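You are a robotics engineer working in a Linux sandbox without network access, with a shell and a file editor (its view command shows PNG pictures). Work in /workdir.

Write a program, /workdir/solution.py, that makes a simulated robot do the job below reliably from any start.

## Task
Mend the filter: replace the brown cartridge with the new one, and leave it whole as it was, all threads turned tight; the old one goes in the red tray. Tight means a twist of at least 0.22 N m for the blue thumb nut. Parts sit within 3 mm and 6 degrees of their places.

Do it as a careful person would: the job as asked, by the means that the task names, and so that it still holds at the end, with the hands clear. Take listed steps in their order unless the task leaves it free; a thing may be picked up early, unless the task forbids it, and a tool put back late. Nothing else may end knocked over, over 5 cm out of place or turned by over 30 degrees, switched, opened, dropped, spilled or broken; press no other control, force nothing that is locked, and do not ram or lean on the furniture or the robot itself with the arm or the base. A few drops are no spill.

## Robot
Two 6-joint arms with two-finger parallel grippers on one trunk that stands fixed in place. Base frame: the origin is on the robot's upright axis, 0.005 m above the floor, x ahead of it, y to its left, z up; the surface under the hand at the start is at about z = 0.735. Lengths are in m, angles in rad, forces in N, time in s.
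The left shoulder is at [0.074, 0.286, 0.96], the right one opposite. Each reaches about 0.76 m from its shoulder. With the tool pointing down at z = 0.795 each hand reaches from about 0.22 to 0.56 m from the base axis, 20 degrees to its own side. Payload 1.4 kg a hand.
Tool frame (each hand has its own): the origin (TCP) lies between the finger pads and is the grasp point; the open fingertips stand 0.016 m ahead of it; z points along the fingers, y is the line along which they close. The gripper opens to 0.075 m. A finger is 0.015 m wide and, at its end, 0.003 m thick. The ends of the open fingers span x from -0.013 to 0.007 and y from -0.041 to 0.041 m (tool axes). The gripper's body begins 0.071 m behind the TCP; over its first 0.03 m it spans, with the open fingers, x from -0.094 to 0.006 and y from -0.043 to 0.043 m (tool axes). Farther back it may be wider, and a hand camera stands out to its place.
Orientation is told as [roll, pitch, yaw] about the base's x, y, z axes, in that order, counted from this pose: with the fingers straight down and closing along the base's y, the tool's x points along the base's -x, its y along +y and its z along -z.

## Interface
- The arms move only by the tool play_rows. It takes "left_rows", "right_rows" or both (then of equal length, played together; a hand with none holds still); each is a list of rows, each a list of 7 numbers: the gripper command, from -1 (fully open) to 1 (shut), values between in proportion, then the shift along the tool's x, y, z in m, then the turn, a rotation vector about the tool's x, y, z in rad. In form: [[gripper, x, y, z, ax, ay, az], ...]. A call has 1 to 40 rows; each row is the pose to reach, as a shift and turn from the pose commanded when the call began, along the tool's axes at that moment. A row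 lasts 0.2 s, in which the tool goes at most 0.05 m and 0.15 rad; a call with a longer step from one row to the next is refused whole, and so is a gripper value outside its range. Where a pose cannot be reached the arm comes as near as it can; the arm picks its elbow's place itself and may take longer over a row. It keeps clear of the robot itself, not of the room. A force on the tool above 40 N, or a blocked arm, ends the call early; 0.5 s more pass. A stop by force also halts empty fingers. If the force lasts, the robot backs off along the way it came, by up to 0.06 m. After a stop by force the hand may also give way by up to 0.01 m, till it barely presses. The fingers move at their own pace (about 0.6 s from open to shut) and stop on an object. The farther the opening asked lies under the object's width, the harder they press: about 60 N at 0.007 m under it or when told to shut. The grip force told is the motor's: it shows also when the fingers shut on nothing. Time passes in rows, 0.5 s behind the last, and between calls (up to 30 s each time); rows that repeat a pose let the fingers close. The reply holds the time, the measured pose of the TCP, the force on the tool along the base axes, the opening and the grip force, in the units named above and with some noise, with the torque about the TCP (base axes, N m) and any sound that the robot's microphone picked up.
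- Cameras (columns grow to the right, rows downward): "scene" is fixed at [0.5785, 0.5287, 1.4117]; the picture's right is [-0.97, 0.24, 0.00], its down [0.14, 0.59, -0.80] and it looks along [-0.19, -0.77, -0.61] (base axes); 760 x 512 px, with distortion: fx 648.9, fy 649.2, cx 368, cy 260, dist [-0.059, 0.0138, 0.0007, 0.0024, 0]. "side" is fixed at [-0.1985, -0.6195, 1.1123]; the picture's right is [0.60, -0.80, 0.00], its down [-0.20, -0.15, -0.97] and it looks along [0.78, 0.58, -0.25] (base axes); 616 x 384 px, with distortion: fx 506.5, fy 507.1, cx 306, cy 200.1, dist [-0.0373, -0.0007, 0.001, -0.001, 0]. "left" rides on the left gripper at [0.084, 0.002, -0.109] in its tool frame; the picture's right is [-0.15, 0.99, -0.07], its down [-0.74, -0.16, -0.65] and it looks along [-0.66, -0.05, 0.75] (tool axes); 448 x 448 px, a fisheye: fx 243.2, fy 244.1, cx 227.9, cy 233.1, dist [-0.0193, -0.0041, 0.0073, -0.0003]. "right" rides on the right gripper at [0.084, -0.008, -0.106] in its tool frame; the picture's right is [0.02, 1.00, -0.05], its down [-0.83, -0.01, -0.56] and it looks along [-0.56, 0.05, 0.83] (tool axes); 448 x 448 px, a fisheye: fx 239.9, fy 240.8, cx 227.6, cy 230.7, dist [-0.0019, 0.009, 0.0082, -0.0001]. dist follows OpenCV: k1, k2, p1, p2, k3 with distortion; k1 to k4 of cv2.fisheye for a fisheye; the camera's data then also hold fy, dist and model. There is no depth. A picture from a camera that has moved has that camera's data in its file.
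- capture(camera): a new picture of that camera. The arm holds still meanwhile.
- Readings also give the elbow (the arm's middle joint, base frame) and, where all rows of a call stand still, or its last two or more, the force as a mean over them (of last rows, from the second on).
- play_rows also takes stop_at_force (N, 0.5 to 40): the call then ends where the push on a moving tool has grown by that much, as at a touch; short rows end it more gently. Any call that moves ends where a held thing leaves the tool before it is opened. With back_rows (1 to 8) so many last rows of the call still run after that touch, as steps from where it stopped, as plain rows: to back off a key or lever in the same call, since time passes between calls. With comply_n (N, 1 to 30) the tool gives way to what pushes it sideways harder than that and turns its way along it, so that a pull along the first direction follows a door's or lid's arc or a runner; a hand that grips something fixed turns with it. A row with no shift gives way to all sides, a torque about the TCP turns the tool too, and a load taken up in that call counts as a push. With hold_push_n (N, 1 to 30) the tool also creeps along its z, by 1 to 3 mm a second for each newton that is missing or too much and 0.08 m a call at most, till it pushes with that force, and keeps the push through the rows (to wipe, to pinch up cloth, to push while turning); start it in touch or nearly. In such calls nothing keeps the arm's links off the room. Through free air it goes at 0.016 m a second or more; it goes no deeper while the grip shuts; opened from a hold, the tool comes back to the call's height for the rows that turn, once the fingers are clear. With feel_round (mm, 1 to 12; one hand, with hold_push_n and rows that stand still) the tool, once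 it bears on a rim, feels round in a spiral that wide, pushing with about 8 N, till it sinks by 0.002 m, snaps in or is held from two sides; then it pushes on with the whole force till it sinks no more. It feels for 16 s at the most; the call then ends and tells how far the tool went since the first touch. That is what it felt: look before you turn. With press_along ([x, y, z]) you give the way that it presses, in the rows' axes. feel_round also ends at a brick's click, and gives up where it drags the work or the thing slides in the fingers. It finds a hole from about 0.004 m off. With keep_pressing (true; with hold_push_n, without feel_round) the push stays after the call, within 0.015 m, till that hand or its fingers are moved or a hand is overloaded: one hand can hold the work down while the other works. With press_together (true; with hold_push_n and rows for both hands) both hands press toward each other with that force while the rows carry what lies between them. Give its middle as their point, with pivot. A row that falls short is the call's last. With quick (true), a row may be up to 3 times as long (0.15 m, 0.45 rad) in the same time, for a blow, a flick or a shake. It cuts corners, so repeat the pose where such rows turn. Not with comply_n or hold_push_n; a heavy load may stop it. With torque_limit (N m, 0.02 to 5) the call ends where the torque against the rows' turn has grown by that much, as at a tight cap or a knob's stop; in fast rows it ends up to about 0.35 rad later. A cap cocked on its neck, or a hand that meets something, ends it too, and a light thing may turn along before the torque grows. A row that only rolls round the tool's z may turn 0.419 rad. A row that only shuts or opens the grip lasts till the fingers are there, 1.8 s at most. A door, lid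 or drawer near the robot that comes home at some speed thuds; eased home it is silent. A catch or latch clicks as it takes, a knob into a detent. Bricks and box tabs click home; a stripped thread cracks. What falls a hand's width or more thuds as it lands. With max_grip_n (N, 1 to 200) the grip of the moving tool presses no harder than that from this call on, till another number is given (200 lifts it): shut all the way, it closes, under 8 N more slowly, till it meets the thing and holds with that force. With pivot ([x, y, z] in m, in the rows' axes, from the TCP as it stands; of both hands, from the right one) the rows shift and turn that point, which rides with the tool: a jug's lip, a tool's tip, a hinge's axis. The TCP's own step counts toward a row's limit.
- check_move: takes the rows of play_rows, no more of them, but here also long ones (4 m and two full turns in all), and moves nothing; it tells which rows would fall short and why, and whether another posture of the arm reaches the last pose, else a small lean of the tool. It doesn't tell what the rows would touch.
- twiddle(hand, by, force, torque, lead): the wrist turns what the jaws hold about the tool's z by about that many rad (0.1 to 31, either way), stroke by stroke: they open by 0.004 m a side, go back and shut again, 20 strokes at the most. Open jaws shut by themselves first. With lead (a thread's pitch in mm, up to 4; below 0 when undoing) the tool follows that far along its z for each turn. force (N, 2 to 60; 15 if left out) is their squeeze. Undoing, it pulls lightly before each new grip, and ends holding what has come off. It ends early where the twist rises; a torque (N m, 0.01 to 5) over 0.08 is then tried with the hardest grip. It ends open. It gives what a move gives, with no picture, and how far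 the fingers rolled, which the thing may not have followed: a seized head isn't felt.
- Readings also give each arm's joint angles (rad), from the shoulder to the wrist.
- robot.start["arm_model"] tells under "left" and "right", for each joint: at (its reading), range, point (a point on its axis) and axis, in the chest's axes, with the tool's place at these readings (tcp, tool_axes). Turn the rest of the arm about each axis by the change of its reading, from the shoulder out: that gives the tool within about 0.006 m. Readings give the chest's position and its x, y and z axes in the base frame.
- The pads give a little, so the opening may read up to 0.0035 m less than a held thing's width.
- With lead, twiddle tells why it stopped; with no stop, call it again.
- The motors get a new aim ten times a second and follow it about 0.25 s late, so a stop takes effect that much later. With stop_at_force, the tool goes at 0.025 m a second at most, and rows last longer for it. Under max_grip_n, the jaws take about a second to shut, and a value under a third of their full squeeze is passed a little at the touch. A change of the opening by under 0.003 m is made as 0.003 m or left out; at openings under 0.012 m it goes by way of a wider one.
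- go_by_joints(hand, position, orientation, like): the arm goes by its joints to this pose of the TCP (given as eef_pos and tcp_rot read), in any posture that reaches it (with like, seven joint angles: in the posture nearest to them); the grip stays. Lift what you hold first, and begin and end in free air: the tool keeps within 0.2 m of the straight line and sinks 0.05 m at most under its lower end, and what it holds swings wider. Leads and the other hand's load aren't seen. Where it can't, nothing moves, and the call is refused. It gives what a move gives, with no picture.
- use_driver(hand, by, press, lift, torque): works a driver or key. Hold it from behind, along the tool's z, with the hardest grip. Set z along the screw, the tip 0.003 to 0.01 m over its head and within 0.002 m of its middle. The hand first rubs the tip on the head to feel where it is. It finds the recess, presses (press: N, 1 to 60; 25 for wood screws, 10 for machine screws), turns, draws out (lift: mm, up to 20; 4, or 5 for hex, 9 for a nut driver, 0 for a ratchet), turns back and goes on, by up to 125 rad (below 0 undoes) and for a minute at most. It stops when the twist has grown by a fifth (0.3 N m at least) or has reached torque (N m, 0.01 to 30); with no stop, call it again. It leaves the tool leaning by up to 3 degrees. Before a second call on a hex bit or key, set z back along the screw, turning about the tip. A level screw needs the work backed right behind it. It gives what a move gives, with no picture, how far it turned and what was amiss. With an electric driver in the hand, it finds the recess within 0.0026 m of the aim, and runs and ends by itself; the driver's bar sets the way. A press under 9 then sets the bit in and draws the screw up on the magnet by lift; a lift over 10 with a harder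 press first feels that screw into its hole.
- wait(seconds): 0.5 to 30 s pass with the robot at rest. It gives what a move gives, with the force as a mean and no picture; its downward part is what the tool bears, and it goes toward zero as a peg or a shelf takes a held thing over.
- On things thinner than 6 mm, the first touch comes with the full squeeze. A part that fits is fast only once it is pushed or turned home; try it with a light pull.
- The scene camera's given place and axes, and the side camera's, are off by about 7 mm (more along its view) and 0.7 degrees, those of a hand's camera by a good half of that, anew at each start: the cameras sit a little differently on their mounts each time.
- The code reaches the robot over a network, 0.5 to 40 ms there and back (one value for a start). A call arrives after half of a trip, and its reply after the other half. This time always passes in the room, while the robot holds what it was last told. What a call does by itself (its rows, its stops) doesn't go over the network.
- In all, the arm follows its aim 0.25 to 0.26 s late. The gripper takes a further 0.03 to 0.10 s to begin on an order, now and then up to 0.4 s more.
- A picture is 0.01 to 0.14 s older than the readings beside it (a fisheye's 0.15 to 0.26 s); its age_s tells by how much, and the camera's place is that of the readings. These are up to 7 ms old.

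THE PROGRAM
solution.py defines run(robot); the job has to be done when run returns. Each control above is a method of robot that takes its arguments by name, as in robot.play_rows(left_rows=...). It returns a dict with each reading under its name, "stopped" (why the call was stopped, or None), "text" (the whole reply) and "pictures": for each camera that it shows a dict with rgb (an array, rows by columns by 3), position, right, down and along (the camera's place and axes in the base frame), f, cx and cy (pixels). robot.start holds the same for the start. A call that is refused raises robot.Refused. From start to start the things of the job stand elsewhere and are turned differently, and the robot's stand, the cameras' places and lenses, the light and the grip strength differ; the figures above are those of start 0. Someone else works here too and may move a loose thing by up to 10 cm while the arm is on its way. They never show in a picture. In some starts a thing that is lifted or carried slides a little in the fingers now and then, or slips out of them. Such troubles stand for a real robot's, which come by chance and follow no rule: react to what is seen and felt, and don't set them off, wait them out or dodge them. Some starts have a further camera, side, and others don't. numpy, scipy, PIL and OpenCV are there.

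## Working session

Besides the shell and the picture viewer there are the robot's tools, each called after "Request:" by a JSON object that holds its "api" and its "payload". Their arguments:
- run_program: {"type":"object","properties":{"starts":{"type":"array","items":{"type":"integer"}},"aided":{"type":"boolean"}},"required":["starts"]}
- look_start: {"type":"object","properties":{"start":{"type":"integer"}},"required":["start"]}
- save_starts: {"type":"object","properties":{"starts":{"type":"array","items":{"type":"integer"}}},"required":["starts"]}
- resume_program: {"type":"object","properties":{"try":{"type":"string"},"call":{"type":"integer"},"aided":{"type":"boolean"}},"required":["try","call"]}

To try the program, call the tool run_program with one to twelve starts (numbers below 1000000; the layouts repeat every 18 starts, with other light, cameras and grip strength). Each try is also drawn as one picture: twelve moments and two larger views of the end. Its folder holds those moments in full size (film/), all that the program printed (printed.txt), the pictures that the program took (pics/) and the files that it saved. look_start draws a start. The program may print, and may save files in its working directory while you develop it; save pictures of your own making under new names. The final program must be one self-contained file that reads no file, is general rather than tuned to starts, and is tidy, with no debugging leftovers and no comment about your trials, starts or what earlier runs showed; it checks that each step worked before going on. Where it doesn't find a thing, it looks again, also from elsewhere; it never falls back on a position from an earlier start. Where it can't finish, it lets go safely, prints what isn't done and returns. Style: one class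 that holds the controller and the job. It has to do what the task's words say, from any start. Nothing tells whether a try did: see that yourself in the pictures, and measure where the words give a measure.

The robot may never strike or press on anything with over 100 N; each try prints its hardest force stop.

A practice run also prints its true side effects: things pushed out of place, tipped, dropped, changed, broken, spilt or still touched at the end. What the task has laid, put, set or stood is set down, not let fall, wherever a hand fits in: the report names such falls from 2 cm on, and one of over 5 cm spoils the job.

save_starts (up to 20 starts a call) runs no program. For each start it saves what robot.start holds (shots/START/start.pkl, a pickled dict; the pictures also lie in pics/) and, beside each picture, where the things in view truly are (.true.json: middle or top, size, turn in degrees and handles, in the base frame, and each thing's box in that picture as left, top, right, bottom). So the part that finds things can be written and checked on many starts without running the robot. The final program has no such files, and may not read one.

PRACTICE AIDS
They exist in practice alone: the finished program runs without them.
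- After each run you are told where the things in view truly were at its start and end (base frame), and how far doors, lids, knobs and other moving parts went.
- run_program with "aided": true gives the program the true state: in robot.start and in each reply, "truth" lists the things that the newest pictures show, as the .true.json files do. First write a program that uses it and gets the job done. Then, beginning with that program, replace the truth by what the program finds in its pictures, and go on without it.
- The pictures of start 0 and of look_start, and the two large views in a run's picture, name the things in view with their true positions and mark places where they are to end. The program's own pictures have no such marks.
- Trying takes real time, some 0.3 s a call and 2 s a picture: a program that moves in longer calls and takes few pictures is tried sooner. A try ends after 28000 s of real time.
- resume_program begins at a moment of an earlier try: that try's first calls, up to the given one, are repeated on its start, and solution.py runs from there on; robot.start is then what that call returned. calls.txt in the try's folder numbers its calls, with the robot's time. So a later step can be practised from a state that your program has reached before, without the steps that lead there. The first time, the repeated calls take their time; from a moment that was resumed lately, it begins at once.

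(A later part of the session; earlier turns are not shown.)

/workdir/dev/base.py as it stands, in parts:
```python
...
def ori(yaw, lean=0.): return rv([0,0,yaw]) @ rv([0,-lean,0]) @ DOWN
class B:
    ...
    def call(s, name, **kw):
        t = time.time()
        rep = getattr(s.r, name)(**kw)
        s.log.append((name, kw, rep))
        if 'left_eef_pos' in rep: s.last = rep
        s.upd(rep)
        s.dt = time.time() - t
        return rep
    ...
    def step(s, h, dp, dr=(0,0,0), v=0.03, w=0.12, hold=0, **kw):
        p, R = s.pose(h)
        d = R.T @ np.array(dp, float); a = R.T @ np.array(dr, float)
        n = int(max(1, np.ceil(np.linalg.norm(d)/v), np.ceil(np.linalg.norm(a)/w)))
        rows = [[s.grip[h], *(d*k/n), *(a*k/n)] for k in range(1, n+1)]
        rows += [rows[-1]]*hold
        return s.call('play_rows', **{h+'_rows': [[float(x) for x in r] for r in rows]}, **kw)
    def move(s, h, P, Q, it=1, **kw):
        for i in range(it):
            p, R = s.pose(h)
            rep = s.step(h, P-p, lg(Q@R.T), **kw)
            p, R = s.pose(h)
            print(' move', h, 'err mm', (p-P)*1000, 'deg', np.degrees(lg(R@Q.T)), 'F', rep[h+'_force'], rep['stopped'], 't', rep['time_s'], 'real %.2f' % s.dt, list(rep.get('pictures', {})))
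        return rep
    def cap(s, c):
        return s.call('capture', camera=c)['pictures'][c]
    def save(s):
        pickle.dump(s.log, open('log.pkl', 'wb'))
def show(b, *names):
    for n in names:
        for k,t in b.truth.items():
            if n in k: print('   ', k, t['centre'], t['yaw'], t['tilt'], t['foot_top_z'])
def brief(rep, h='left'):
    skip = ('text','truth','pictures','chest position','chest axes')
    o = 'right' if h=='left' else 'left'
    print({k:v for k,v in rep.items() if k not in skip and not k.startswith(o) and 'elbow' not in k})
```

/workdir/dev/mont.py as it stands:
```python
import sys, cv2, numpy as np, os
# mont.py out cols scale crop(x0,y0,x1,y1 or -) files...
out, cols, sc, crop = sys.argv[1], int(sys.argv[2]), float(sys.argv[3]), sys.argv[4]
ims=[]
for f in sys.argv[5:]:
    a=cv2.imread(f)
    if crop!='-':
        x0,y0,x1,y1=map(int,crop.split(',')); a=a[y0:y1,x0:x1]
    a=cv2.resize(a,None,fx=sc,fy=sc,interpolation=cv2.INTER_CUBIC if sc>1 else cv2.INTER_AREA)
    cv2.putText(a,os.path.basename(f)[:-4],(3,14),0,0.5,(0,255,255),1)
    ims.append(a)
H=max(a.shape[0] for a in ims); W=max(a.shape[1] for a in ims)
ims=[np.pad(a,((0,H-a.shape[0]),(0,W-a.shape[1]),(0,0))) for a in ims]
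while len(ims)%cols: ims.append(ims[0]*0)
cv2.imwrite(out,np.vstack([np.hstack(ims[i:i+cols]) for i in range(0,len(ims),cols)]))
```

Request:
{"api": "run_program", "payload": {"starts": [1], "aided": true}}

```text
start 1: the program ran to its end; ended at 124 s after 76 calls; force stops 0; side effects: none; picture: runs/005_start1/film.png
truly, at the start (base frame, m): white filter base middle [0.384, 0.216, 0.815], turned -77.0 degrees; new cartridge middle [0.407, 0.353, 0.78], turned -118.0 degrees; orange pressure plate middle [0.369, 0.224, 0.857], turned -77.0 degrees; clear flask middle [0.369, 0.224, 0.818], turned -77.0 degrees; black sealing washer middle [0.369, 0.224, 0.877], turned -77.0 degrees; blue thumb nut middle [0.369, 0.224, 0.895], turned 134.0 degrees; brown cartridge middle [0.369, 0.224, 0.806], turned -77.0 degrees; scrap top [0.502, -0.17, 0.742], turned -93.0 degrees; red tray middle [0.502, -0.17, 0.752], turned -93.0 degrees; binder clip middle [0.21, 0.104, 0.746], turned -48.0 degrees
truly, at the end (base frame, m): white filter base middle [0.381, 0.232, 0.815], turned 10.0 degrees; new cartridge middle [0.409, 0.354, 0.78], turned -118.0 degrees; orange pressure plate middle [0.372, 0.219, 0.857], turned 10.0 degrees; clear flask middle [0.372, 0.218, 0.818], turned 10.0 degrees; black sealing washer middle [0.373, 0.218, 0.877], turned 10.0 degrees; blue thumb nut middle [0.384, 0.299, 0.753], turned 161.0 degrees; brown cartridge middle [0.373, 0.218, 0.806], turned 10.0 degrees; scrap top [0.502, -0.17, 0.742], turned -93.0 degrees; red tray middle [0.502, -0.17, 0.752], turned -93.0 degrees; binder clip middle [0.21, 0.104, 0.746], turned -48.0 degrees; leaflet middle [0.809, 0.257, 0.871], turned -83.0 degrees
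-0.011, 0.0, -1.859] [0.9, -0.2, 0.7] [-0.01, -0.06, -0.02] 0.0298 26.1 None
    blue thumb nut [0.369, 0.224, 0.901] 130.0 0 [0.888, 0.914]
    white filter base [0.384, 0.216, 0.815] -77.0 0 [0.738, 0.893]
110.2 real 13.7 None [0.3699, 0.2202, 0.9099] [0.005, 0.015, 1.272] [-1.1, -0.5, -0.3] [-0.05, -0.05, -0.02] 0.0309 32.3 None
    blue thumb nut [0.369, 0.221, 0.906] -58.0 4 [0.892, 0.921]
    white filter base [0.381, 0.232, 0.815] 10.0 0 [0.738, 0.893]
111.1 real 1.8 None [0.3641, 0.2212, 0.9109] [0.031, 0.014, 1.274] [0.4, -0.9, -1.5] [-0.05, -0.05, 0.0] 0.0309 31.7 None
    blue thumb nut [0.363, 0.223, 0.907] -58.0 6 [0.892, 0.922]
    white filter base [0.381, 0.232, 0.815] 10.0 0 [0.738, 0.893]
111.9 real 1.0 None [0.3674, 0.2207, 0.9104] [0.019, 0.012, 1.274] [0.8, -0.8, 0.1] [-0.05, 0.0, 0.02] 0.0309 31.9 None
    blue thumb nut [0.366, 0.222, 0.907] -57.0 5 [0.892, 0.922]
    white filter base [0.381, 0.232, 0.815] 10.0 0 [0.738, 0.893]
114.6 real 2.9 None [0.3673, 0.2233, 0.9088] [-0.021, -0.002, -1.854] [2.3, -1.3, 0.4] [-0.02, 0.01, -0.01] 0.0487 0.0 None
    blue thumb nut [0.384, 0.299, 0.753] 161.0 90 [0.738, 0.768]
    white filter base [0.381, 0.232, 0.815] 10.0 0 [0.738, 0.893]
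stroke 13
117.7 real 6.1 None [0.373, 0.2205, 0.9089] [0.005, -0.002, -1.864] [1.6, -0.5, 0.0] [-0.04, -0.04, 0.02] 0.005 33.0 None
    blue thumb nut [0.384, 0.299, 0.753] 161.0 90 [0.738, 0.768]
    white filter base [0.381, 0.232, 0.815] 10.0 0 [0.738, 0.893]
120.0 real 9.4 None [0.3725, 0.2166, 0.9066] [0.005, 0.021, 1.258] [2.9, -1.7, 0.3] [-0.07, -0.01, -0.1] 0.0053 30.9 None
    blue thumb nut [0.384, 0.299, 0.753] 161.0 90 [0.738, 0.768]
    white filter base [0.381, 0.232, 0.815] 10.0 0 [0.738, 0.893]
120.9 real 2.9 None [0.3722, 0.2167, 0.9068] [0.007, 0.021, 1.259] [1.0, -1.6, -3.8] [-0.06, -0.1, -0.08] 0.0053 30.5 None
    blue thumb nut [0.384, 0.299, 0.753] 161.0 90 [0.738, 0.768]
    white filter base [0.381, 0.232, 0.815] 10.0 0 [0.738, 0.893]
121.7 real 2.2 None [0.3724, 0.2167, 0.9064] [0.007, 0.021, 1.259] [2.3, -1.8, 0.1] [-0.04, -0.01, -0.04] 0.0053 30.5 None
    blue thumb nut [0.384, 0.299, 0.753] 161.0 90 [0.738, 0.768]
    white filter base [0.381, 0.232, 0.815] 10.0 0 [0.738, 0.893]
124.4 real 2.3 None [0.3681, 0.2231, 0.9094] [-0.021, -0.002, -1.854] [0.8, -0.6, 0.3] [-0.01, -0.02, 0.04] 0.0485 0.0 None
    blue thumb nut [0.384, 0.299, 0.753] 161.0 90 [0.738, 0.768]
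    white filter base [0.381, 0.232, 0.815] 10.0 0 [0.738, 0.893]
```

```bash
cd /workdir; R=$(ls -d runs/* | tail -1); grep -v "filter base" $R/printed.txt | sed -z 's/\n    blue thumb nut/ |/g'
```

```text
 move left err mm [-2.5  2.1  1.6] deg [0.1567 0.1346 0.6905] F [-2.2, 0.3, 0.0] None t 3.8 real 2.30 []
 move left err mm [ 3.9 -1.   3.8] deg [-0.3628 -0.8496  0.0037] F [1.5, -0.5, 1.4] None t 4.9 real 0.70 []
 move left err mm [ 0.   0.  -0.8] deg [ 0.0319  0.1101 -0.341 ] F [-0.5, 0.2, -0.3] None t 5.6 real 0.48 []
stroke 0
7.2 real 3.6 None [0.3697, 0.2236, 0.9065] [0.0, 0.0, -1.859] [-1.2, 0.8, 0.7] [-0.17, -0.19, -0.01] 0.0298 26.4 None | [0.369, 0.224, 0.895] 134.0 0 [0.882, 0.908]
10.5 real 12.6 None [0.3699, 0.2209, 0.9044] [0.002, 0.012, 1.265] [1.2, 0.6, 1.8] [-0.27, -0.31, -0.05] 0.0296 25.9 None | [0.369, 0.224, 0.896] -48.0 0 [0.883, 0.909]
13.2 real 2.6 None [0.3686, 0.223, 0.9014] [-0.023, 0.0, -1.852] [1.3, -1.6, 0.6] [-0.04, 0.02, 0.0] 0.0487 0.0 None | [0.369, 0.224, 0.896] -48.0 0 [0.883, 0.909]
stroke 1
14.8 real 3.7 None [0.3689, 0.2229, 0.9013] [-0.018, 0.0, -1.859] [0.8, 0.2, -0.9] [0.05, 0.07, 0.01] 0.0296 25.8 None | [0.369, 0.224, 0.896] -49.0 0 [0.883, 0.909]
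17.1 real 8.3 None [0.3695, 0.2217, 0.8997] [0.017, 0.005, 1.266] [-0.4, 0.9, 0.5] [-0.16, -0.4, -0.07] 0.0296 25.9 None | [0.369, 0.224, 0.896] 131.0 0 [0.883, 0.909]
19.9 real 2.7 None [0.3667, 0.2231, 0.9021] [-0.021, -0.002, -1.852] [2.8, -1.7, 0.2] [-0.02, -0.04, -0.03] 0.0487 0.0 None | [0.369, 0.224, 0.896] 131.0 0 [0.883, 0.909]
stroke 2
21.4 real 4.3 None [0.3689, 0.2222, 0.9023] [-0.01, 0.0, -1.859] [1.2, 0.1, 1.1] [-0.03, 0.0, -0.03] 0.0296 26.1 None | [0.369, 0.224, 0.896] 131.0 0 [0.883, 0.909]
24.7 real 12.7 None [0.37, 0.2225, 0.9004] [0.011, 0.002, 1.264] [1.4, 1.1, 0.6] [-0.2, -0.27, -0.09] 0.0294 31.8 None | [0.369, 0.224, 0.897] -50.0 0 [0.884, 0.91]
27.4 real 2.8 None [0.3675, 0.2241, 0.9017] [-0.019, 0.0, -1.852] [3.0, -0.8, -0.3] [0.02, 0.04, 0.01] 0.0485 0.1 None | [0.369, 0.224, 0.897] -50.0 0 [0.884, 0.91]
stroke 3
29.0 real 4.5 None [0.3693, 0.2234, 0.9018] [-0.01, 0.0, -1.856] [2.4, 0.7, -0.1] [-0.03, 0.1, 0.01] 0.0298 25.7 None | [0.369, 0.224, 0.897] -49.0 0 [0.884, 0.91]
31.3 real 8.2 None [0.3695, 0.2207, 0.9002] [0.014, 0.005, 1.265] [2.4, 1.1, 0.2] [-0.26, -0.14, -0.07] 0.0294 30.9 None | [0.369, 0.224, 0.897] 130.0 0 [0.884, 0.91]
34.0 real 2.7 None [0.3678, 0.2229, 0.9031] [-0.022, -0.002, -1.857] [1.2, -0.7, -0.9] [0.0, 0.03, 0.0] 0.0485 0.2 None | [0.369, 0.224, 0.897] 130.0 0 [0.884, 0.91]
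stroke 4
35.6 real 3.6 None [0.3692, 0.2229, 0.9022] [-0.016, -0.001, -1.857] [0.2, -0.1, -0.1] [-0.02, -0.06, 0.02] 0.0296 26.2 None | [0.369, 0.224, 0.897] 130.0 0 [0.884, 0.91]
38.9 real 11.2 None [0.3697, 0.2229, 0.9008] [0.019, 0.0, 1.262] [0.0, 0.0, 0.5] [-0.15, -0.4, -0.08] 0.0296 32.1 None | [0.369, 0.224, 0.898] -50.0 0 [0.885, 0.911]
39.9 real 3.1 None [0.3694, 0.2229, 0.9011] [0.019, 0.0, 1.262] [-1.4, 0.2, -2.7] [-0.18, -0.39, -0.01] 0.0294 31.7 None | [0.369, 0.224, 0.898] -50.0 0 [0.885, 0.911]
40.6 real 2.6 None [0.3698, 0.2228, 0.9008] [0.018, 0.0, 1.264] [0.8, 0.4, 0.4] [-0.1, -0.33, -0.01] 0.0294 32.2 None | [0.369, 0.224, 0.898] -50.0 0 [0.885, 0.911]
43.4 real 2.6 None [0.3683, 0.224, 0.9042] [-0.021, 0.0, -1.852] [1.2, 0.4, 0.2] [0.01, -0.03, 0.0] 0.0485 0.1 None | [0.369, 0.224, 0.898] -50.0 0 [0.885, 0.911]
stroke 5
44.9 real 3.2 None [0.3691, 0.2235, 0.9034] [-0.012, 0.0, -1.855] [0.6, -0.9, -0.2] [-0.02, -0.04, -0.03] 0.0298 26.3 None | [0.369, 0.224, 0.898] -50.0 0 [0.885, 0.911]
47.2 real 7.5 None [0.3693, 0.2212, 0.9019] [0.015, 0.005, 1.259] [0.5, -0.7, -0.7] [-0.17, -0.37, -0.02] 0.0294 31.7 None | [0.369, 0.224, 0.898] 130.0 0 [0.885, 0.911]
48.2 real 3.0 None [0.3684, 0.2211, 0.9022] [0.019, 0.007, 1.26] [0.2, 1.0, -3.5] [-0.14, -0.4, -0.04] 0.0294 32.3 None | [0.369, 0.224, 0.898] 130.0 0 [0.885, 0.911]
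48.9 real 2.5 None [0.3694, 0.221, 0.9019] [0.016, 0.007, 1.26] [1.7, 0.1, 0.1] [-0.09, -0.33, -0.06] 0.0294 31.5 None | [0.369, 0.224, 0.898] 130.0 0 [0.885, 0.911]
51.7 real 2.7 None [0.3677, 0.2236, 0.9049] [-0.023, 0.0, -1.854] [1.2, 0.6, 0.6] [-0.01, -0.01, 0.03] 0.0485 0.2 None | [0.369, 0.224, 0.898] 130.0 0 [0.885, 0.911]
stroke 6
53.2 real 4.0 None [0.3692, 0.223, 0.905] [-0.012, 0.0, -1.859] [1.5, 0.4, 0.7] [-0.04, -0.13, -0.04] 0.0298 26.1 None | [0.369, 0.224, 0.898] 131.0 0 [0.885, 0.911]
56.5 real 11.2 None [0.3695, 0.2213, 0.9034] [0.014, 0.005, 1.269] [2.4, 0.4, 0.9] [-0.1, -0.13, -0.08] 0.0296 25.1 None | [0.369, 0.224, 0.899] -50.0 0 [0.886, 0.912]
57.5 real 2.8 None [0.3689, 0.2215, 0.9035] [0.018, 0.007, 1.271] [1.1, -1.1, -2.4] [-0.07, -0.1, -0.06] 0.0296 25.9 None | [0.369, 0.224, 0.899] -50.0 0 [0.886, 0.912]
58.2 real 2.0 None [0.3694, 0.2212, 0.9032] [0.014, 0.007, 1.271] [2.4, 0.2, 0.5] [-0.05, -0.04, -0.08] 0.0296 25.5 None | [0.369, 0.224, 0.899] -50.0 0 [0.886, 0.912]
61.0 real 2.4 None [0.3684, 0.2231, 0.9054] [-0.021, 0.0, -1.85] [3.0, -0.8, -0.1] [-0.05, 0.02, 0.02] 0.0487 0.1 None | [0.369, 0.224, 0.899] -50.0 0 [0.886, 0.912]
stroke 7
62.7 real 3.6 None [0.3692, 0.2227, 0.9047] [-0.014, -0.001, -1.857] [1.1, -0.4, -0.5] [0.0, 0.0, 0.04] 0.0296 25.9 None | [0.369, 0.224, 0.899] -50.0 0 [0.886, 0.912]
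65.5 real 8.4 None [0.3694, 0.2224, 0.9035] [0.019, 0.0, 1.263] [-0.1, -1.5, 0.1] [-0.13, -0.3, -0.05] 0.0296 31.9 None | [0.369, 0.224, 0.899] 130.0 0 [0.886, 0.912]
66.5 real 2.9 None [0.3691, 0.2225, 0.9037] [0.021, 0.0, 1.265] [-1.3, 1.0, -0.6] [-0.08, -0.3, -0.03] 0.0296 31.5 None | [0.369, 0.224, 0.899] 130.0 0 [0.886, 0.912]
67.2 real 2.6 None [0.3697, 0.2224, 0.9034] [0.018, 0.0, 1.267] [1.3, -0.2, -0.6] [-0.08, -0.16, -0.05] 0.0296 32.1 None | [0.369, 0.224, 0.899] 130.0 0 [0.886, 0.912]
69.9 real 2.6 None [0.3676, 0.223, 0.9056] [-0.021, 0.0, -1.852] [2.4, -0.2, -1.2] [-0.02, 0.01, -0.01] 0.0485 0.1 None | [0.369, 0.224, 0.899] 130.0 0 [0.886, 0.912]
stroke 8
71.5 real 3.6 None [0.3691, 0.2228, 0.9058] [-0.012, 0.0, -1.859] [1.4, 0.2, -0.6] [-0.05, 0.0, 0.0] 0.0298 25.6 None | [0.369, 0.224, 0.899] 131.0 0 [0.886, 0.912]
74.8 real 9.3 None [0.37, 0.2221, 0.9042] [0.012, 0.003, 1.272] [3.6, -0.1, 0.2] [-0.06, 0.1, -0.08] 0.0296 25.9 None | [0.369, 0.224, 0.9] -49.0 0 [0.887, 0.913]
75.7 real 2.5 None [0.3693, 0.222, 0.9048] [0.017, 0.003, 1.272] [0.6, -0.6, -3.1] [-0.06, 0.04, -0.06] 0.0296 25.8 None | [0.369, 0.224, 0.9] -49.0 0 [0.887, 0.913]
76.5 real 1.9 None [0.3698, 0.2221, 0.9043] [0.012, 0.002, 1.273] [2.4, 0.8, -0.3] [-0.06, 0.14, -0.07] 0.0296 26.0 None | [0.369, 0.224, 0.9] -49.0 0 [0.887, 0.913]
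79.2 real 2.3 None [0.3683, 0.2233, 0.9067] [-0.021, 0.0, -1.852] [1.4, -0.6, -0.4] [-0.01, 0.04, 0.03] 0.0487 0.0 None | [0.369, 0.224, 0.9] -49.0 0 [0.887, 0.913]
stroke 9
81.0 real 3.9 None [0.3694, 0.223, 0.9068] [-0.01, 0.0, -1.859] [1.2, -0.6, 1.1] [-0.06, -0.05, 0.05] 0.0298 26.2 None | [0.369, 0.224, 0.9] -49.0 0 [0.887, 0.913]
83.3 real 8.6 None [0.3699, 0.2213, 0.9054] [0.012, 0.002, 1.264] [2.7, -0.1, 0.7] [-0.14, -0.01, -0.05] 0.0296 26.5 None | [0.369, 0.224, 0.9] 130.0 0 [0.887, 0.913]
84.2 real 3.3 None [0.3689, 0.2214, 0.9054] [0.017, 0.003, 1.269] [0.6, -0.7, -4.4] [-0.03, 0.08, -0.03] 0.0296 26.1 None | [0.369, 0.224, 0.9] 130.0 0 [0.887, 0.913]
85.0 real 2.5 None [0.3696, 0.2214, 0.9053] [0.014, 0.002, 1.269] [1.8, -0.1, 0.0] [0.02, -0.03, -0.03] 0.0296 25.6 None | [0.369, 0.224, 0.9] 130.0 0 [0.887, 0.913]
87.7 real 2.3 None [0.3682, 0.2232, 0.9079] [-0.021, 0.0, -1.853] [0.2, -0.1, -0.9] [0.03, 0.04, 0.01] 0.0487 0.0 None | [0.369, 0.224, 0.9] 130.0 0 [0.887, 0.913]
stroke 10
89.3 real 3.7 None [0.3689, 0.2224, 0.9075] [-0.016, 0.0, -1.859] [-0.2, 0.1, -1.0] [0.01, -0.07, 0.04] 0.0298 26.5 None | [0.369, 0.224, 0.9] 130.0 0 [0.887, 0.913]
92.6 real 11.1 None [0.3703, 0.2219, 0.9069] [0.016, 0.003, 1.269] [0.2, 0.5, -0.4] [0.01, -0.03, -0.05] 0.0296 25.6 None | [0.369, 0.223, 0.902] -50.0 2 [0.888, 0.915]
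93.5 real 2.9 None [0.3687, 0.2219, 0.909] [0.016, 0.003, 1.271] [1.7, -0.4, -0.9] [0.03, 0.0, -0.04] 0.0296 25.6 None | [0.369, 0.223, 0.904] -50.0 2 [0.89, 0.917]
94.3 real 2.0 None [0.3696, 0.2213, 0.9082] [0.012, 0.002, 1.274] [1.9, 0.8, -0.2] [0.0, 0.02, -0.07] 0.0296 25.7 None | [0.369, 0.223, 0.903] -49.0 2 [0.889, 0.917]
97.0 real 2.5 None [0.3678, 0.2238, 0.9071] [-0.019, 0.0, -1.853] [2.3, -0.6, 0.5] [0.03, 0.01, 0.01] 0.0487 0.1 None | [0.369, 0.224, 0.901] -50.0 0 [0.888, 0.914]
stroke 11
98.6 real 3.4 None [0.3688, 0.2229, 0.9075] [-0.014, 0.001, -1.859] [1.4, 0.5, 0.7] [0.01, 0.02, -0.01] 0.0298 26.4 None | [0.369, 0.223, 0.901] -48.0 0 [0.888, 0.914]
100.9 real 6.4 None [0.3705, 0.2216, 0.9074] [0.009, -0.002, 1.273] [3.6, -0.6, 0.5] [0.0, 0.03, -0.06] 0.0298 26.2 None | [0.37, 0.224, 0.903] 131.0 5 [0.888, 0.918]
101.8 real 2.7 None [0.3688, 0.2223, 0.9094] [0.012, 0.0, 1.274] [-0.2, -0.4, -1.3] [-0.02, -0.04, -0.01] 0.0296 25.6 None | [0.369, 0.224, 0.906] 131.0 5 [0.891, 0.921]
102.6 real 1.7 None [0.3696, 0.2219, 0.9091] [0.009, -0.002, 1.274] [1.2, -0.5, 0.2] [0.02, -0.03, -0.01] 0.0296 25.9 None | [0.369, 0.224, 0.906] 131.0 5 [0.891, 0.92]
105.3 real 2.2 None [0.3677, 0.2233, 0.9076] [-0.023, 0.0, -1.854] [2.2, -0.8, 0.8] [0.0, 0.0, 0.02] 0.0487 0.1 None | [0.369, 0.224, 0.901] 130.0 0 [0.888, 0.914]
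stroke 12
106.8 real 3.8 None [0.369, 0.2231, 0.9075] [-0.011, 0.0, -1.859] [0.9, -0.2, 0.7] [-0.01, -0.06, -0.02] 0.0298 26.1 None | [0.369, 0.224, 0.901] 130.0 0 [0.888, 0.914]
110.2 real 13.7 None [0.3699, 0.2202, 0.9099] [0.005, 0.015, 1.272] [-1.1, -0.5, -0.3] [-0.05, -0.05, -0.02] 0.0309 32.3 None | [0.369, 0.221, 0.906] -58.0 4 [0.892, 0.921]
111.1 real 1.8 None [0.3641, 0.2212, 0.9109] [0.031, 0.014, 1.274] [0.4, -0.9, -1.5] [-0.05, -0.05, 0.0] 0.0309 31.7 None | [0.363, 0.223, 0.907] -58.0 6 [0.892, 0.922]
111.9 real 1.0 None [0.3674, 0.2207, 0.9104] [0.019, 0.012, 1.274] [0.8, -0.8, 0.1] [-0.05, 0.0, 0.02] 0.0309 31.9 None | [0.366, 0.222, 0.907] -57.0 5 [0.892, 0.922]
114.6 real 2.9 None [0.3673, 0.2233, 0.9088] [-0.021, -0.002, -1.854] [2.3, -1.3, 0.4] [-0.02, 0.01, -0.01] 0.0487 0.0 None | [0.384, 0.299, 0.753] 161.0 90 [0.738, 0.768]
stroke 13
117.7 real 6.1 None [0.373, 0.2205, 0.9089] [0.005, -0.002, -1.864] [1.6, -0.5, 0.0] [-0.04, -0.04, 0.02] 0.005 33.0 None | [0.384, 0.299, 0.753] 161.0 90 [0.738, 0.768]
120.0 real 9.4 None [0.3725, 0.2166, 0.9066] [0.005, 0.021, 1.258] [2.9, -1.7, 0.3] [-0.07, -0.01, -0.1] 0.0053 30.9 None | [0.384, 0.299, 0.753] 161.0 90 [0.738, 0.768]
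120.9 real 2.9 None [0.3722, 0.2167, 0.9068] [0.007, 0.021, 1.259] [1.0, -1.6, -3.8] [-0.06, -0.1, -0.08] 0.0053 30.5 None | [0.384, 0.299, 0.753] 161.0 90 [0.738, 0.768]
121.7 real 2.2 None [0.3724, 0.2167, 0.9064] [0.007, 0.021, 1.259] [2.3, -1.8, 0.1] [-0.04, -0.01, -0.04] 0.0053 30.5 None | [0.384, 0.299, 0.753] 161.0 90 [0.738, 0.768]
124.4 real 2.3 None [0.3681, 0.2231, 0.9094] [-0.021, -0.002, -1.854] [0.8, -0.6, 0.3] [-0.01, -0.02, 0.04] 0.0485 0.0 None | [0.384, 0.299, 0.753] 161.0 90 [0.738, 0.768]
```

```bash
cd /workdir && grep -n "93\.[0-9] s" runs/005_start1/calls.txt; cat dev/base.py > solution.py; cat >> solution.py <<'EOF'
def run(robot):
    b = B(robot)
    try:
        h = 'left'
        b.call('wait', seconds=0.5); b.cap('scene')
        T = 0.738; S = 0.007
        o = np.array([0.369,0.224,T+S])
        b.grip[h] = 1
        b.step(h,(0,0,0.03)); b.cap(h)
        Q = ori(0.3)
        def look(P):
            b.move(h, P, Q); b.cap(h)
            b.move(h, P+[0.02,0,-0.01], ori(0.3,0.6)); b.cap(h)
            b.move(h, P, Q)
        def put(xy, z, hi):
            b.move(h, np.array([*xy, T+S+hi]), Q); b.cap(h)
            b.move(h, np.array([*xy, T+S+z+0.02]), Q, it=2); b.cap(h)
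            for k in range(8):
                rep=b.step(h,(0,0,-0.004),hold=2); print(rep['left_eef_pos'],rep['left_tcp_rot'],rep['left_mean force'],rep['left_moment']); show(b,name)
            b.grip[h] = -1; b.step(h,(0,0,0)); b.cap(h); show(b,name)
            b.step(h,(0,0,0.04)); b.cap(h)
            b.move(h, np.array([*xy, T+0.22]), Q)
        name='nut'
        put((0.31,0.11),0.02,0.22)
        for name, z, foot, xy, hi in [('washer',0.151,0.134,(0.38,0.10),0.22),('flask',0.118,0.026,(0.27,0.30),0.28),('plate',0.133,0.111,(0.45,0.10),0.22),('brown',0.100,0.026,(0.30,0.40),0.26)]:
            print(name)
            look(o+[0,0,0.20])
            b.move(h, o+[0,0,z+0.02], Q, it=2); b.cap(h)
            b.move(h, o+[0,0,z], Q, it=2); b.cap(h)
            b.grip[h] = 1; brief(b.step(h,(0,0,0),max_grip_n=15)); b.cap(h); show(b,name)
            for zz in np.arange(z+0.025, hi, 0.04):
                b.move(h, o+[0,0,zz], Q, v=0.01); show(b,name); b.cap(h)
            b.move(h, o+[0,0,hi], Q); b.cap(h); b.cap('scene')
            put(xy, z-foot, hi)
        look(o+[0,0,0.20])
        b.cap('scene'); b.cap('side')
    finally:
        b.save()
EOF
```

```text
55:55 93.5 s play_rows
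56:56 93.6 s capture
```

Request:
{"api": "resume_program", "payload": {"try": "005_start1", "call": 55, "aided": true}}

```text
start 1: the program ran to its end; ended at 265 s after 189 calls; force stops 0; side effects: wr filter base is still touched; picture: runs/006_start1/film.png
truly, at the start (base frame, m): white filter base middle [0.384, 0.216, 0.815], turned -77.0 degrees; new cartridge middle [0.407, 0.353, 0.78], turned -118.0 degrees; orange pressure plate middle [0.369, 0.224, 0.857], turned -77.0 degrees; clear flask middle [0.369, 0.224, 0.818], turned -77.0 degrees; black sealing washer middle [0.369, 0.224, 0.877], turned -77.0 degrees; blue thumb nut middle [0.369, 0.224, 0.895], turned 134.0 degrees; brown cartridge middle [0.369, 0.224, 0.806], turned -77.0 degrees; scrap top [0.502, -0.17, 0.742], turned -93.0 degrees; red tray middle [0.502, -0.17, 0.752], turned -93.0 degrees; binder clip middle [0.21, 0.104, 0.746], turned -48.0 degrees
truly, at the end (base frame, m): white filter base middle [0.422, 0.319, 0.938], turned -129.0 degrees; new cartridge middle [0.454, 0.288, 0.78], turned -106.0 degrees; orange pressure plate middle [0.406, 0.36, 0.952], turned -94.0 degrees; clear flask middle [0.417, 0.331, 0.926], turned -165.0 degrees; black sealing washer middle [0.378, 0.111, 0.743], turned -82.0 degrees; blue thumb nut middle [0.313, 0.116, 0.751], turned -105.0 degrees; brown cartridge middle [0.419, 0.324, 0.918], turned -101.0 degrees; scrap top [0.502, -0.17, 0.742], turned -93.0 degrees; red tray middle [0.502, -0.17, 0.752], turned -93.0 degrees; binder clip middle [0.21, 0.104, 0.746], turned -48.0 degrees; leaflet middle [0.809, 0.257, 0.871], turned -83.0 degrees
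0.3676] F [-1.6, 0.4, -19.4] None t 238.2 real 4.96 []
    brown cartridge [0.41, 0.302, 0.864] -90.0 57 [0.818, 0.91]
 move left err mm [-10.3  -4.7  -1.2] deg [-0.4896  2.187  -0.3471] F [-0.6, 0.1, -17.4] None t 240.2 real 3.98 []
    brown cartridge [0.413, 0.306, 0.932] -95.0 58 [0.886, 0.979]
 move left err mm [-2.5 -4.1  5.6] deg [-0.4594 -0.2607 -0.287 ] F [3.4, 0.3, -15.1] None t 241.1 real 1.85 []
 move left err mm [-4.2  0.8  2.9] deg [-2.211  -0.0532  1.5012] F [1.2, 1.4, -14.7] None t 243.1 real 4.96 []
 move left err mm [22.8 12.4 33.8] deg [ 2.2063 -4.4781 -0.3663] F [-2.9, -1.5, 1.0] None t 245.3 real 5.68 []
 move left err mm [38.5 23.7 24.5] deg [ 5.8137 -8.466  -0.1355] F [-3.0, -1.3, 16.6] None t 246.5 real 2.95 []
[0.3393, 0.4248, 0.863] [0.059, -0.176, 0.292] [-2.75, -2.6, 18.91] [0.85, -0.48, 0.05]
    brown cartridge [0.373, 0.488, 0.826] -89.0 59 [0.781, 0.871]
[0.3408, 0.4258, 0.8622] [0.066, -0.185, 0.292] [-3.82, -2.83, 20.37] [0.87, -0.45, 0.06]
    brown cartridge [0.373, 0.489, 0.826] -88.0 59 [0.781, 0.871]
[0.3438, 0.4284, 0.8608] [0.075, -0.203, 0.29] [-3.78, -2.77, 21.59] [0.85, -0.44, 0.03]
    brown cartridge [0.374, 0.489, 0.826] -88.0 59 [0.781, 0.871]
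[0.3521, 0.435, 0.8579] [0.1, -0.243, 0.288] [-3.42, -2.06, 21.47] [0.83, -0.38, 0.11]
    brown cartridge [0.376, 0.491, 0.826] -85.0 59 [0.782, 0.87]
[0.36, 0.4407, 0.8553] [0.12, -0.279, 0.281] [-2.61, -1.06, 20.65] [0.8, -0.24, 0.06]
    brown cartridge [0.379, 0.493, 0.826] -82.0 59 [0.782, 0.87]
[0.3598, 0.4404, 0.8548] [0.121, -0.281, 0.279] [-2.35, -1.82, 24.11] [0.77, -0.28, 0.01]
    brown cartridge [0.379, 0.493, 0.826] -83.0 59 [0.782, 0.87]
[0.3592, 0.4396, 0.853] [0.122, -0.275, 0.278] [-2.97, -1.67, 25.53] [0.77, -0.28, 0.08]
    brown cartridge [0.379, 0.492, 0.826] -83.0 59 [0.782, 0.87]
[0.3576, 0.4393, 0.8504] [0.122, -0.272, 0.277] [-3.37, -2.38, 26.82] [0.84, -0.29, 0.05]
    brown cartridge [0.379, 0.492, 0.826] -83.0 59 [0.782, 0.87]
    brown cartridge [0.38, 0.495, 0.826] -83.0 60 [0.783, 0.869]
 move left err mm [-30.3 -17.9 -27.8] deg [-8.7339 11.9109  0.8721] F [-3.5, -1.0, -18.4] None t 259.4 real 3.29 []
 move left err mm [ -4.1  -5.1 -11.5] deg [-0.9876  1.9183 -1.3102] F [0.4, -0.6, -16.5] None t 261.4 real 4.95 []
 move left err mm [-23.7   5.8 -22.5] deg [ 1.9502  6.8728 -1.9429] F [3.4, -0.9, -14.8] None t 263.1 real 4.11 []
 move left err mm [11.4 -0.7 19.4] deg [ 0.9063 -5.674   2.0728] F [-3.8, 0.5, -17.3] None t 264.7 real 2.65 []
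```

```bash
cd /workdir; R=$(ls -d runs/* | tail -1); echo $R; grep -v "^ move" $R/printed.txt | sed -z 's/\n    / |/g' | cut -c1-220; ls $R/pics/*left.png | wc -l;  python3 dev/mont.py pics/a.png 8 1 110,40,350,280 $R/pics/*_left.png
```

```text
runs/006_start1
[0.3094, 0.1102, 0.7792] [0.005, 0.005, 0.297] [-0.41, 0.36, 0.46] [0.03, 0.0, 0.02] |blue thumb nut [0.312, 0.117, 0.773] -105.0 1 [0.76, 0.787]
[0.3108, 0.1095, 0.7759] [0.002, 0.002, 0.297] [-0.14, -0.21, 1.05] [0.02, -0.01, 0.01] |blue thumb nut [0.313, 0.116, 0.77] -105.0 1 [0.756, 0.783]
[0.3113, 0.1096, 0.7716] [0.004, 0.004, 0.297] [-0.41, -0.26, 0.67] [0.0, 0.02, 0.03] |blue thumb nut [0.313, 0.116, 0.766] -105.0 1 [0.752, 0.779]
[0.3109, 0.1095, 0.7681] [0.004, 0.004, 0.297] [-0.52, 0.02, 0.79] [0.0, 0.0, 0.01] |blue thumb nut [0.313, 0.116, 0.762] -105.0 1 [0.749, 0.775]
[0.3105, 0.1097, 0.7637] [0.004, 0.004, 0.297] [-0.58, 0.36, 0.93] [0.02, 0.01, 0.0] |blue thumb nut [0.313, 0.116, 0.758] -105.0 1 [0.744, 0.771]
[0.3112, 0.1095, 0.7596] [0.004, 0.002, 0.297] [-0.14, -0.08, 0.86] [0.06, -0.04, 0.05] |blue thumb nut [0.313, 0.116, 0.754] -105.0 1 [0.74, 0.767]
[0.3113, 0.1089, 0.7571] [0.002, 0.002, 0.297] [-0.57, 0.19, 1.79] [0.02, 0.01, -0.02] |blue thumb nut [0.313, 0.116, 0.751] -105.0 1 [0.738, 0.764]
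[0.3113, 0.1087, 0.7567] [0.002, 0.002, 0.297] [-0.55, 0.55, 4.78] [0.01, 0.01, 0.01] |blue thumb nut [0.313, 0.116, 0.751] -105.0 1 [0.738, 0.764] |blue thumb nut [0.313, 0.116, 0.751] -105.0 0 [0.738, 0.764]
washer
{'stopped': None, 'time_s': 125.7, 'left_eef_pos': [0.3678, 0.2222, 0.8932], 'left_tcp_rot': [-0.005, 0.014, 0.3], 'left_force': [-1.2, -0.1, 0.8], 'left_mean force': [-0.8, 0.22, 0.01], 'left_moment': [-0.02, -0.06, -0.
[0.376, 0.105, 0.7759] [0.017, 0.016, 0.309] [-0.39, -0.18, 1.05] [0.0, 0.0, 0.02] |black sealing washer [0.378, 0.111, 0.759] -82.0 2 [0.753, 0.765]
[0.3763, 0.1046, 0.771] [0.017, 0.016, 0.309] [-0.18, -0.48, 0.57] [-0.02, 0.01, -0.01] |black sealing washer [0.378, 0.111, 0.754] -82.0 2 [0.748, 0.76]
[0.3761, 0.1055, 0.7671] [0.017, 0.016, 0.309] [-0.63, -0.27, 0.84] [-0.02, 0.06, 0.0] |black sealing washer [0.378, 0.111, 0.75] -81.0 3 [0.744, 0.756]
[0.376, 0.1055, 0.7625] [0.019, 0.018, 0.311] [0.03, -0.02, 0.44] [0.03, 0.01, -0.01] |black sealing washer [0.378, 0.111, 0.745] -81.0 3 [0.74, 0.751]
[0.3762, 0.1052, 0.7603] [0.017, 0.016, 0.311] [0.05, -0.17, 2.44] [-0.02, 0.0, 0.0] |black sealing washer [0.378, 0.111, 0.743] -81.0 2 [0.738, 0.749]
[0.3762, 0.1048, 0.76] [0.017, 0.016, 0.309] [-0.6, 0.09, 3.82] [-0.03, 0.02, -0.01] |black sealing washer [0.378, 0.111, 0.743] -82.0 2 [0.738, 0.749]
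[0.3765, 0.1051, 0.7587] [0.017, 0.016, 0.31] [-1.18, 1.16, 5.14] [-0.05, -0.02, 0.02] |black sealing washer [0.378, 0.111, 0.743] -82.0 0 [0.738, 0.748]
[0.3767, 0.1053, 0.7585] [0.016, 0.016, 0.31] [-1.04, 0.44, 6.6] [0.05, -0.02, -0.02] |black sealing washer [0.378, 0.111, 0.743] -82.0 0 [0.738, 0.748] |black sealing washer [0.378, 0.111, 0.743] -82.0 0 [0.738, 0.748]
flask
{'stopped': None, 'time_s': 161.0, 'left_eef_pos': [0.3613, 0.2031, 0.8689], 'left_tcp_rot': [-0.073, 0.052, 0.293], 'left_force': [-4.0, -6.3, 9.0], 'left_mean force': [-1.87, -3.68, 8.38], 'left_moment': [-0.04, -0.07,
[0.2697, 0.2997, 0.8528] [0.002, 0.005, 0.298] [0.41, 0.15, 0.68] [0.04, 0.03, 0.01] |clear flask [0.403, 0.209, 0.818] -103.0 0 [0.764, 0.872]
[0.2689, 0.3004, 0.8485] [0.002, 0.007, 0.3] [-0.25, 0.09, 0.69] [0.04, 0.03, 0.07] |clear flask [0.403, 0.209, 0.818] -103.0 0 [0.764, 0.872]
[0.2693, 0.2999, 0.8449] [0.002, 0.007, 0.299] [0.26, 0.24, 0.92] [0.05, -0.02, -0.01] |clear flask [0.403, 0.209, 0.818] -103.0 0 [0.764, 0.872]
[0.2699, 0.2998, 0.8411] [0.002, 0.005, 0.299] [0.22, -0.06, 1.25] [0.0, 0.03, 0.01] |clear flask [0.403, 0.209, 0.818] -103.0 0 [0.764, 0.872]
[0.2691, 0.2997, 0.8372] [0.002, 0.007, 0.297] [0.01, 0.33, 1.17] [0.0, -0.01, -0.03] |clear flask [0.403, 0.209, 0.818] -103.0 0 [0.764, 0.872]
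[0.269, 0.3001, 0.8335] [0.002, 0.007, 0.299] [0.06, -0.13, 0.8] [0.0, 0.01, -0.03] |clear flask [0.403, 0.209, 0.818] -103.0 0 [0.764, 0.872]
[0.2686, 0.2996, 0.8289] [0.002, 0.007, 0.299] [-0.23, -0.15, 1.03] [0.05, 0.03, 0.0] |clear flask [0.403, 0.209, 0.818] -103.0 0 [0.764, 0.872]
[0.2682, 0.2997, 0.8248] [0.002, 0.007, 0.299] [-0.57, 0.18, 1.01] [0.0, 0.01, 0.01] |clear flask [0.403, 0.209, 0.818] -103.0 0 [0.764, 0.872] |clear flask [0.403, 0.209, 0.818] -103.0 0 [0.764, 0.872]
plate
{'stopped': None, 'time_s': 197.8, 'left_eef_pos': [0.3682, 0.2143, 0.8815], 'left_tcp_rot': [-0.054, 0.017, 0.3], 'left_force': [-0.7, -1.1, 3.4], 'left_mean force': [-0.17, -1.41, 4.48], 'left_moment': [-0.08, 0.03, -0
[0.4521, 0.0936, 0.7811] [-0.019, -0.009, 0.291] [-0.58, -1.27, 2.37] [0.19, 0.02, -0.08] |orange pressure plate [0.403, 0.209, 0.857] -43.0 0 [0.849, 0.865]
[0.4521, 0.0928, 0.7785] [-0.021, -0.011, 0.291] [0.38, -1.74, 2.93] [0.21, -0.05, -0.13] |orange pressure plate [0.403, 0.209, 0.857] -43.0 0 [0.849, 0.865]
[0.4498, 0.0926, 0.7708] [-0.019, 0.0, 0.293] [-0.63, -1.48, 1.61] [0.31, 0.07, -0.2] |orange pressure plate [0.403, 0.209, 0.857] -43.0 0 [0.849, 0.865]
[0.45, 0.0923, 0.7698] [-0.021, -0.002, 0.292] [-0.56, -2.23, 2.51] [0.35, -0.08, -0.13] |orange pressure plate [0.403, 0.209, 0.857] -43.0 0 [0.849, 0.865]
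[0.4502, 0.0918, 0.7654] [-0.023, 0.0, 0.292] [-0.3, -1.7, 2.08] [0.22, 0.04, -0.14] |orange pressure plate [0.403, 0.209, 0.857] -43.0 0 [0.849, 0.865]
[0.45, 0.0914, 0.7608] [-0.021, 0.002, 0.29] [0.67, -2.48, 2.54] [0.33, -0.14, -0.14] |orange pressure plate [0.403, 0.209, 0.857] -43.0 0 [0.849, 0.865]
[0.4502, 0.0912, 0.7591] [-0.022, 0.0, 0.29] [0.23, -2.18, 3.25] [0.28, -0.04, -0.11] |orange pressure plate [0.403, 0.209, 0.857] -43.0 0 [0.849, 0.865]
[0.4503, 0.0906, 0.7557] [-0.024, -0.002, 0.29] [-0.51, -2.11, 3.58] [0.39, -0.06, -0.17] |orange pressure plate [0.403, 0.209, 0.857] -43.0 0 [0.849, 0.865] |orange pressure plate [0.403, 0.209, 0.857] -43.0 0 [0.849, 0
brown
{'stopped': None, 'time_s': 233.0, 'left_eef_pos': [0.3854, 0.2272, 0.8606], 'left_tcp_rot': [0.009, -0.094, 0.285], 'left_force': [2.6, -3.7, 8.3], 'left_mean force': [2.33, -3.66, 8.48], 'left_moment': [0.83, -0.14, -0
[0.3393, 0.4248, 0.863] [0.059, -0.176, 0.292] [-2.75, -2.6, 18.91] [0.85, -0.48, 0.05] |brown cartridge [0.373, 0.488, 0.826] -89.0 59 [0.781, 0.871]
[0.3408, 0.4258, 0.8622] [0.066, -0.185, 0.292] [-3.82, -2.83, 20.37] [0.87, -0.45, 0.06] |brown cartridge [0.373, 0.489, 0.826] -88.0 59 [0.781, 0.871]
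[0.3438, 0.4284, 0.8608] [0.075, -0.203, 0.29] [-3.78, -2.77, 21.59] [0.85, -0.44, 0.03] |brown cartridge [0.374, 0.489, 0.826] -88.0 59 [0.781, 0.871]
[0.3521, 0.435, 0.8579] [0.1, -0.243, 0.288] [-3.42, -2.06, 21.47] [0.83, -0.38, 0.11] |brown cartridge [0.376, 0.491, 0.826] -85.0 59 [0.782, 0.87]
[0.36, 0.4407, 0.8553] [0.12, -0.279, 0.281] [-2.61, -1.06, 20.65] [0.8, -0.24, 0.06] |brown cartridge [0.379, 0.493, 0.826] -82.0 59 [0.782, 0.87]
[0.3598, 0.4404, 0.8548] [0.121, -0.281, 0.279] [-2.35, -1.82, 24.11] [0.77, -0.28, 0.01] |brown cartridge [0.379, 0.493, 0.826] -83.0 59 [0.782, 0.87]
[0.3592, 0.4396, 0.853] [0.122, -0.275, 0.278] [-2.97, -1.67, 25.53] [0.77, -0.28, 0.08] |brown cartridge [0.379, 0.492, 0.826] -83.0 59 [0.782, 0.87]
[0.3576, 0.4393, 0.8504] [0.122, -0.272, 0.277] [-3.37, -2.38, 26.82] [0.84, -0.29, 0.05] |brown cartridge [0.379, 0.492, 0.826] -83.0 59 [0.782, 0.87] |brown cartridge [0.38, 0.495, 0.826] -83.0 60 [0.783, 0.869]
59
```

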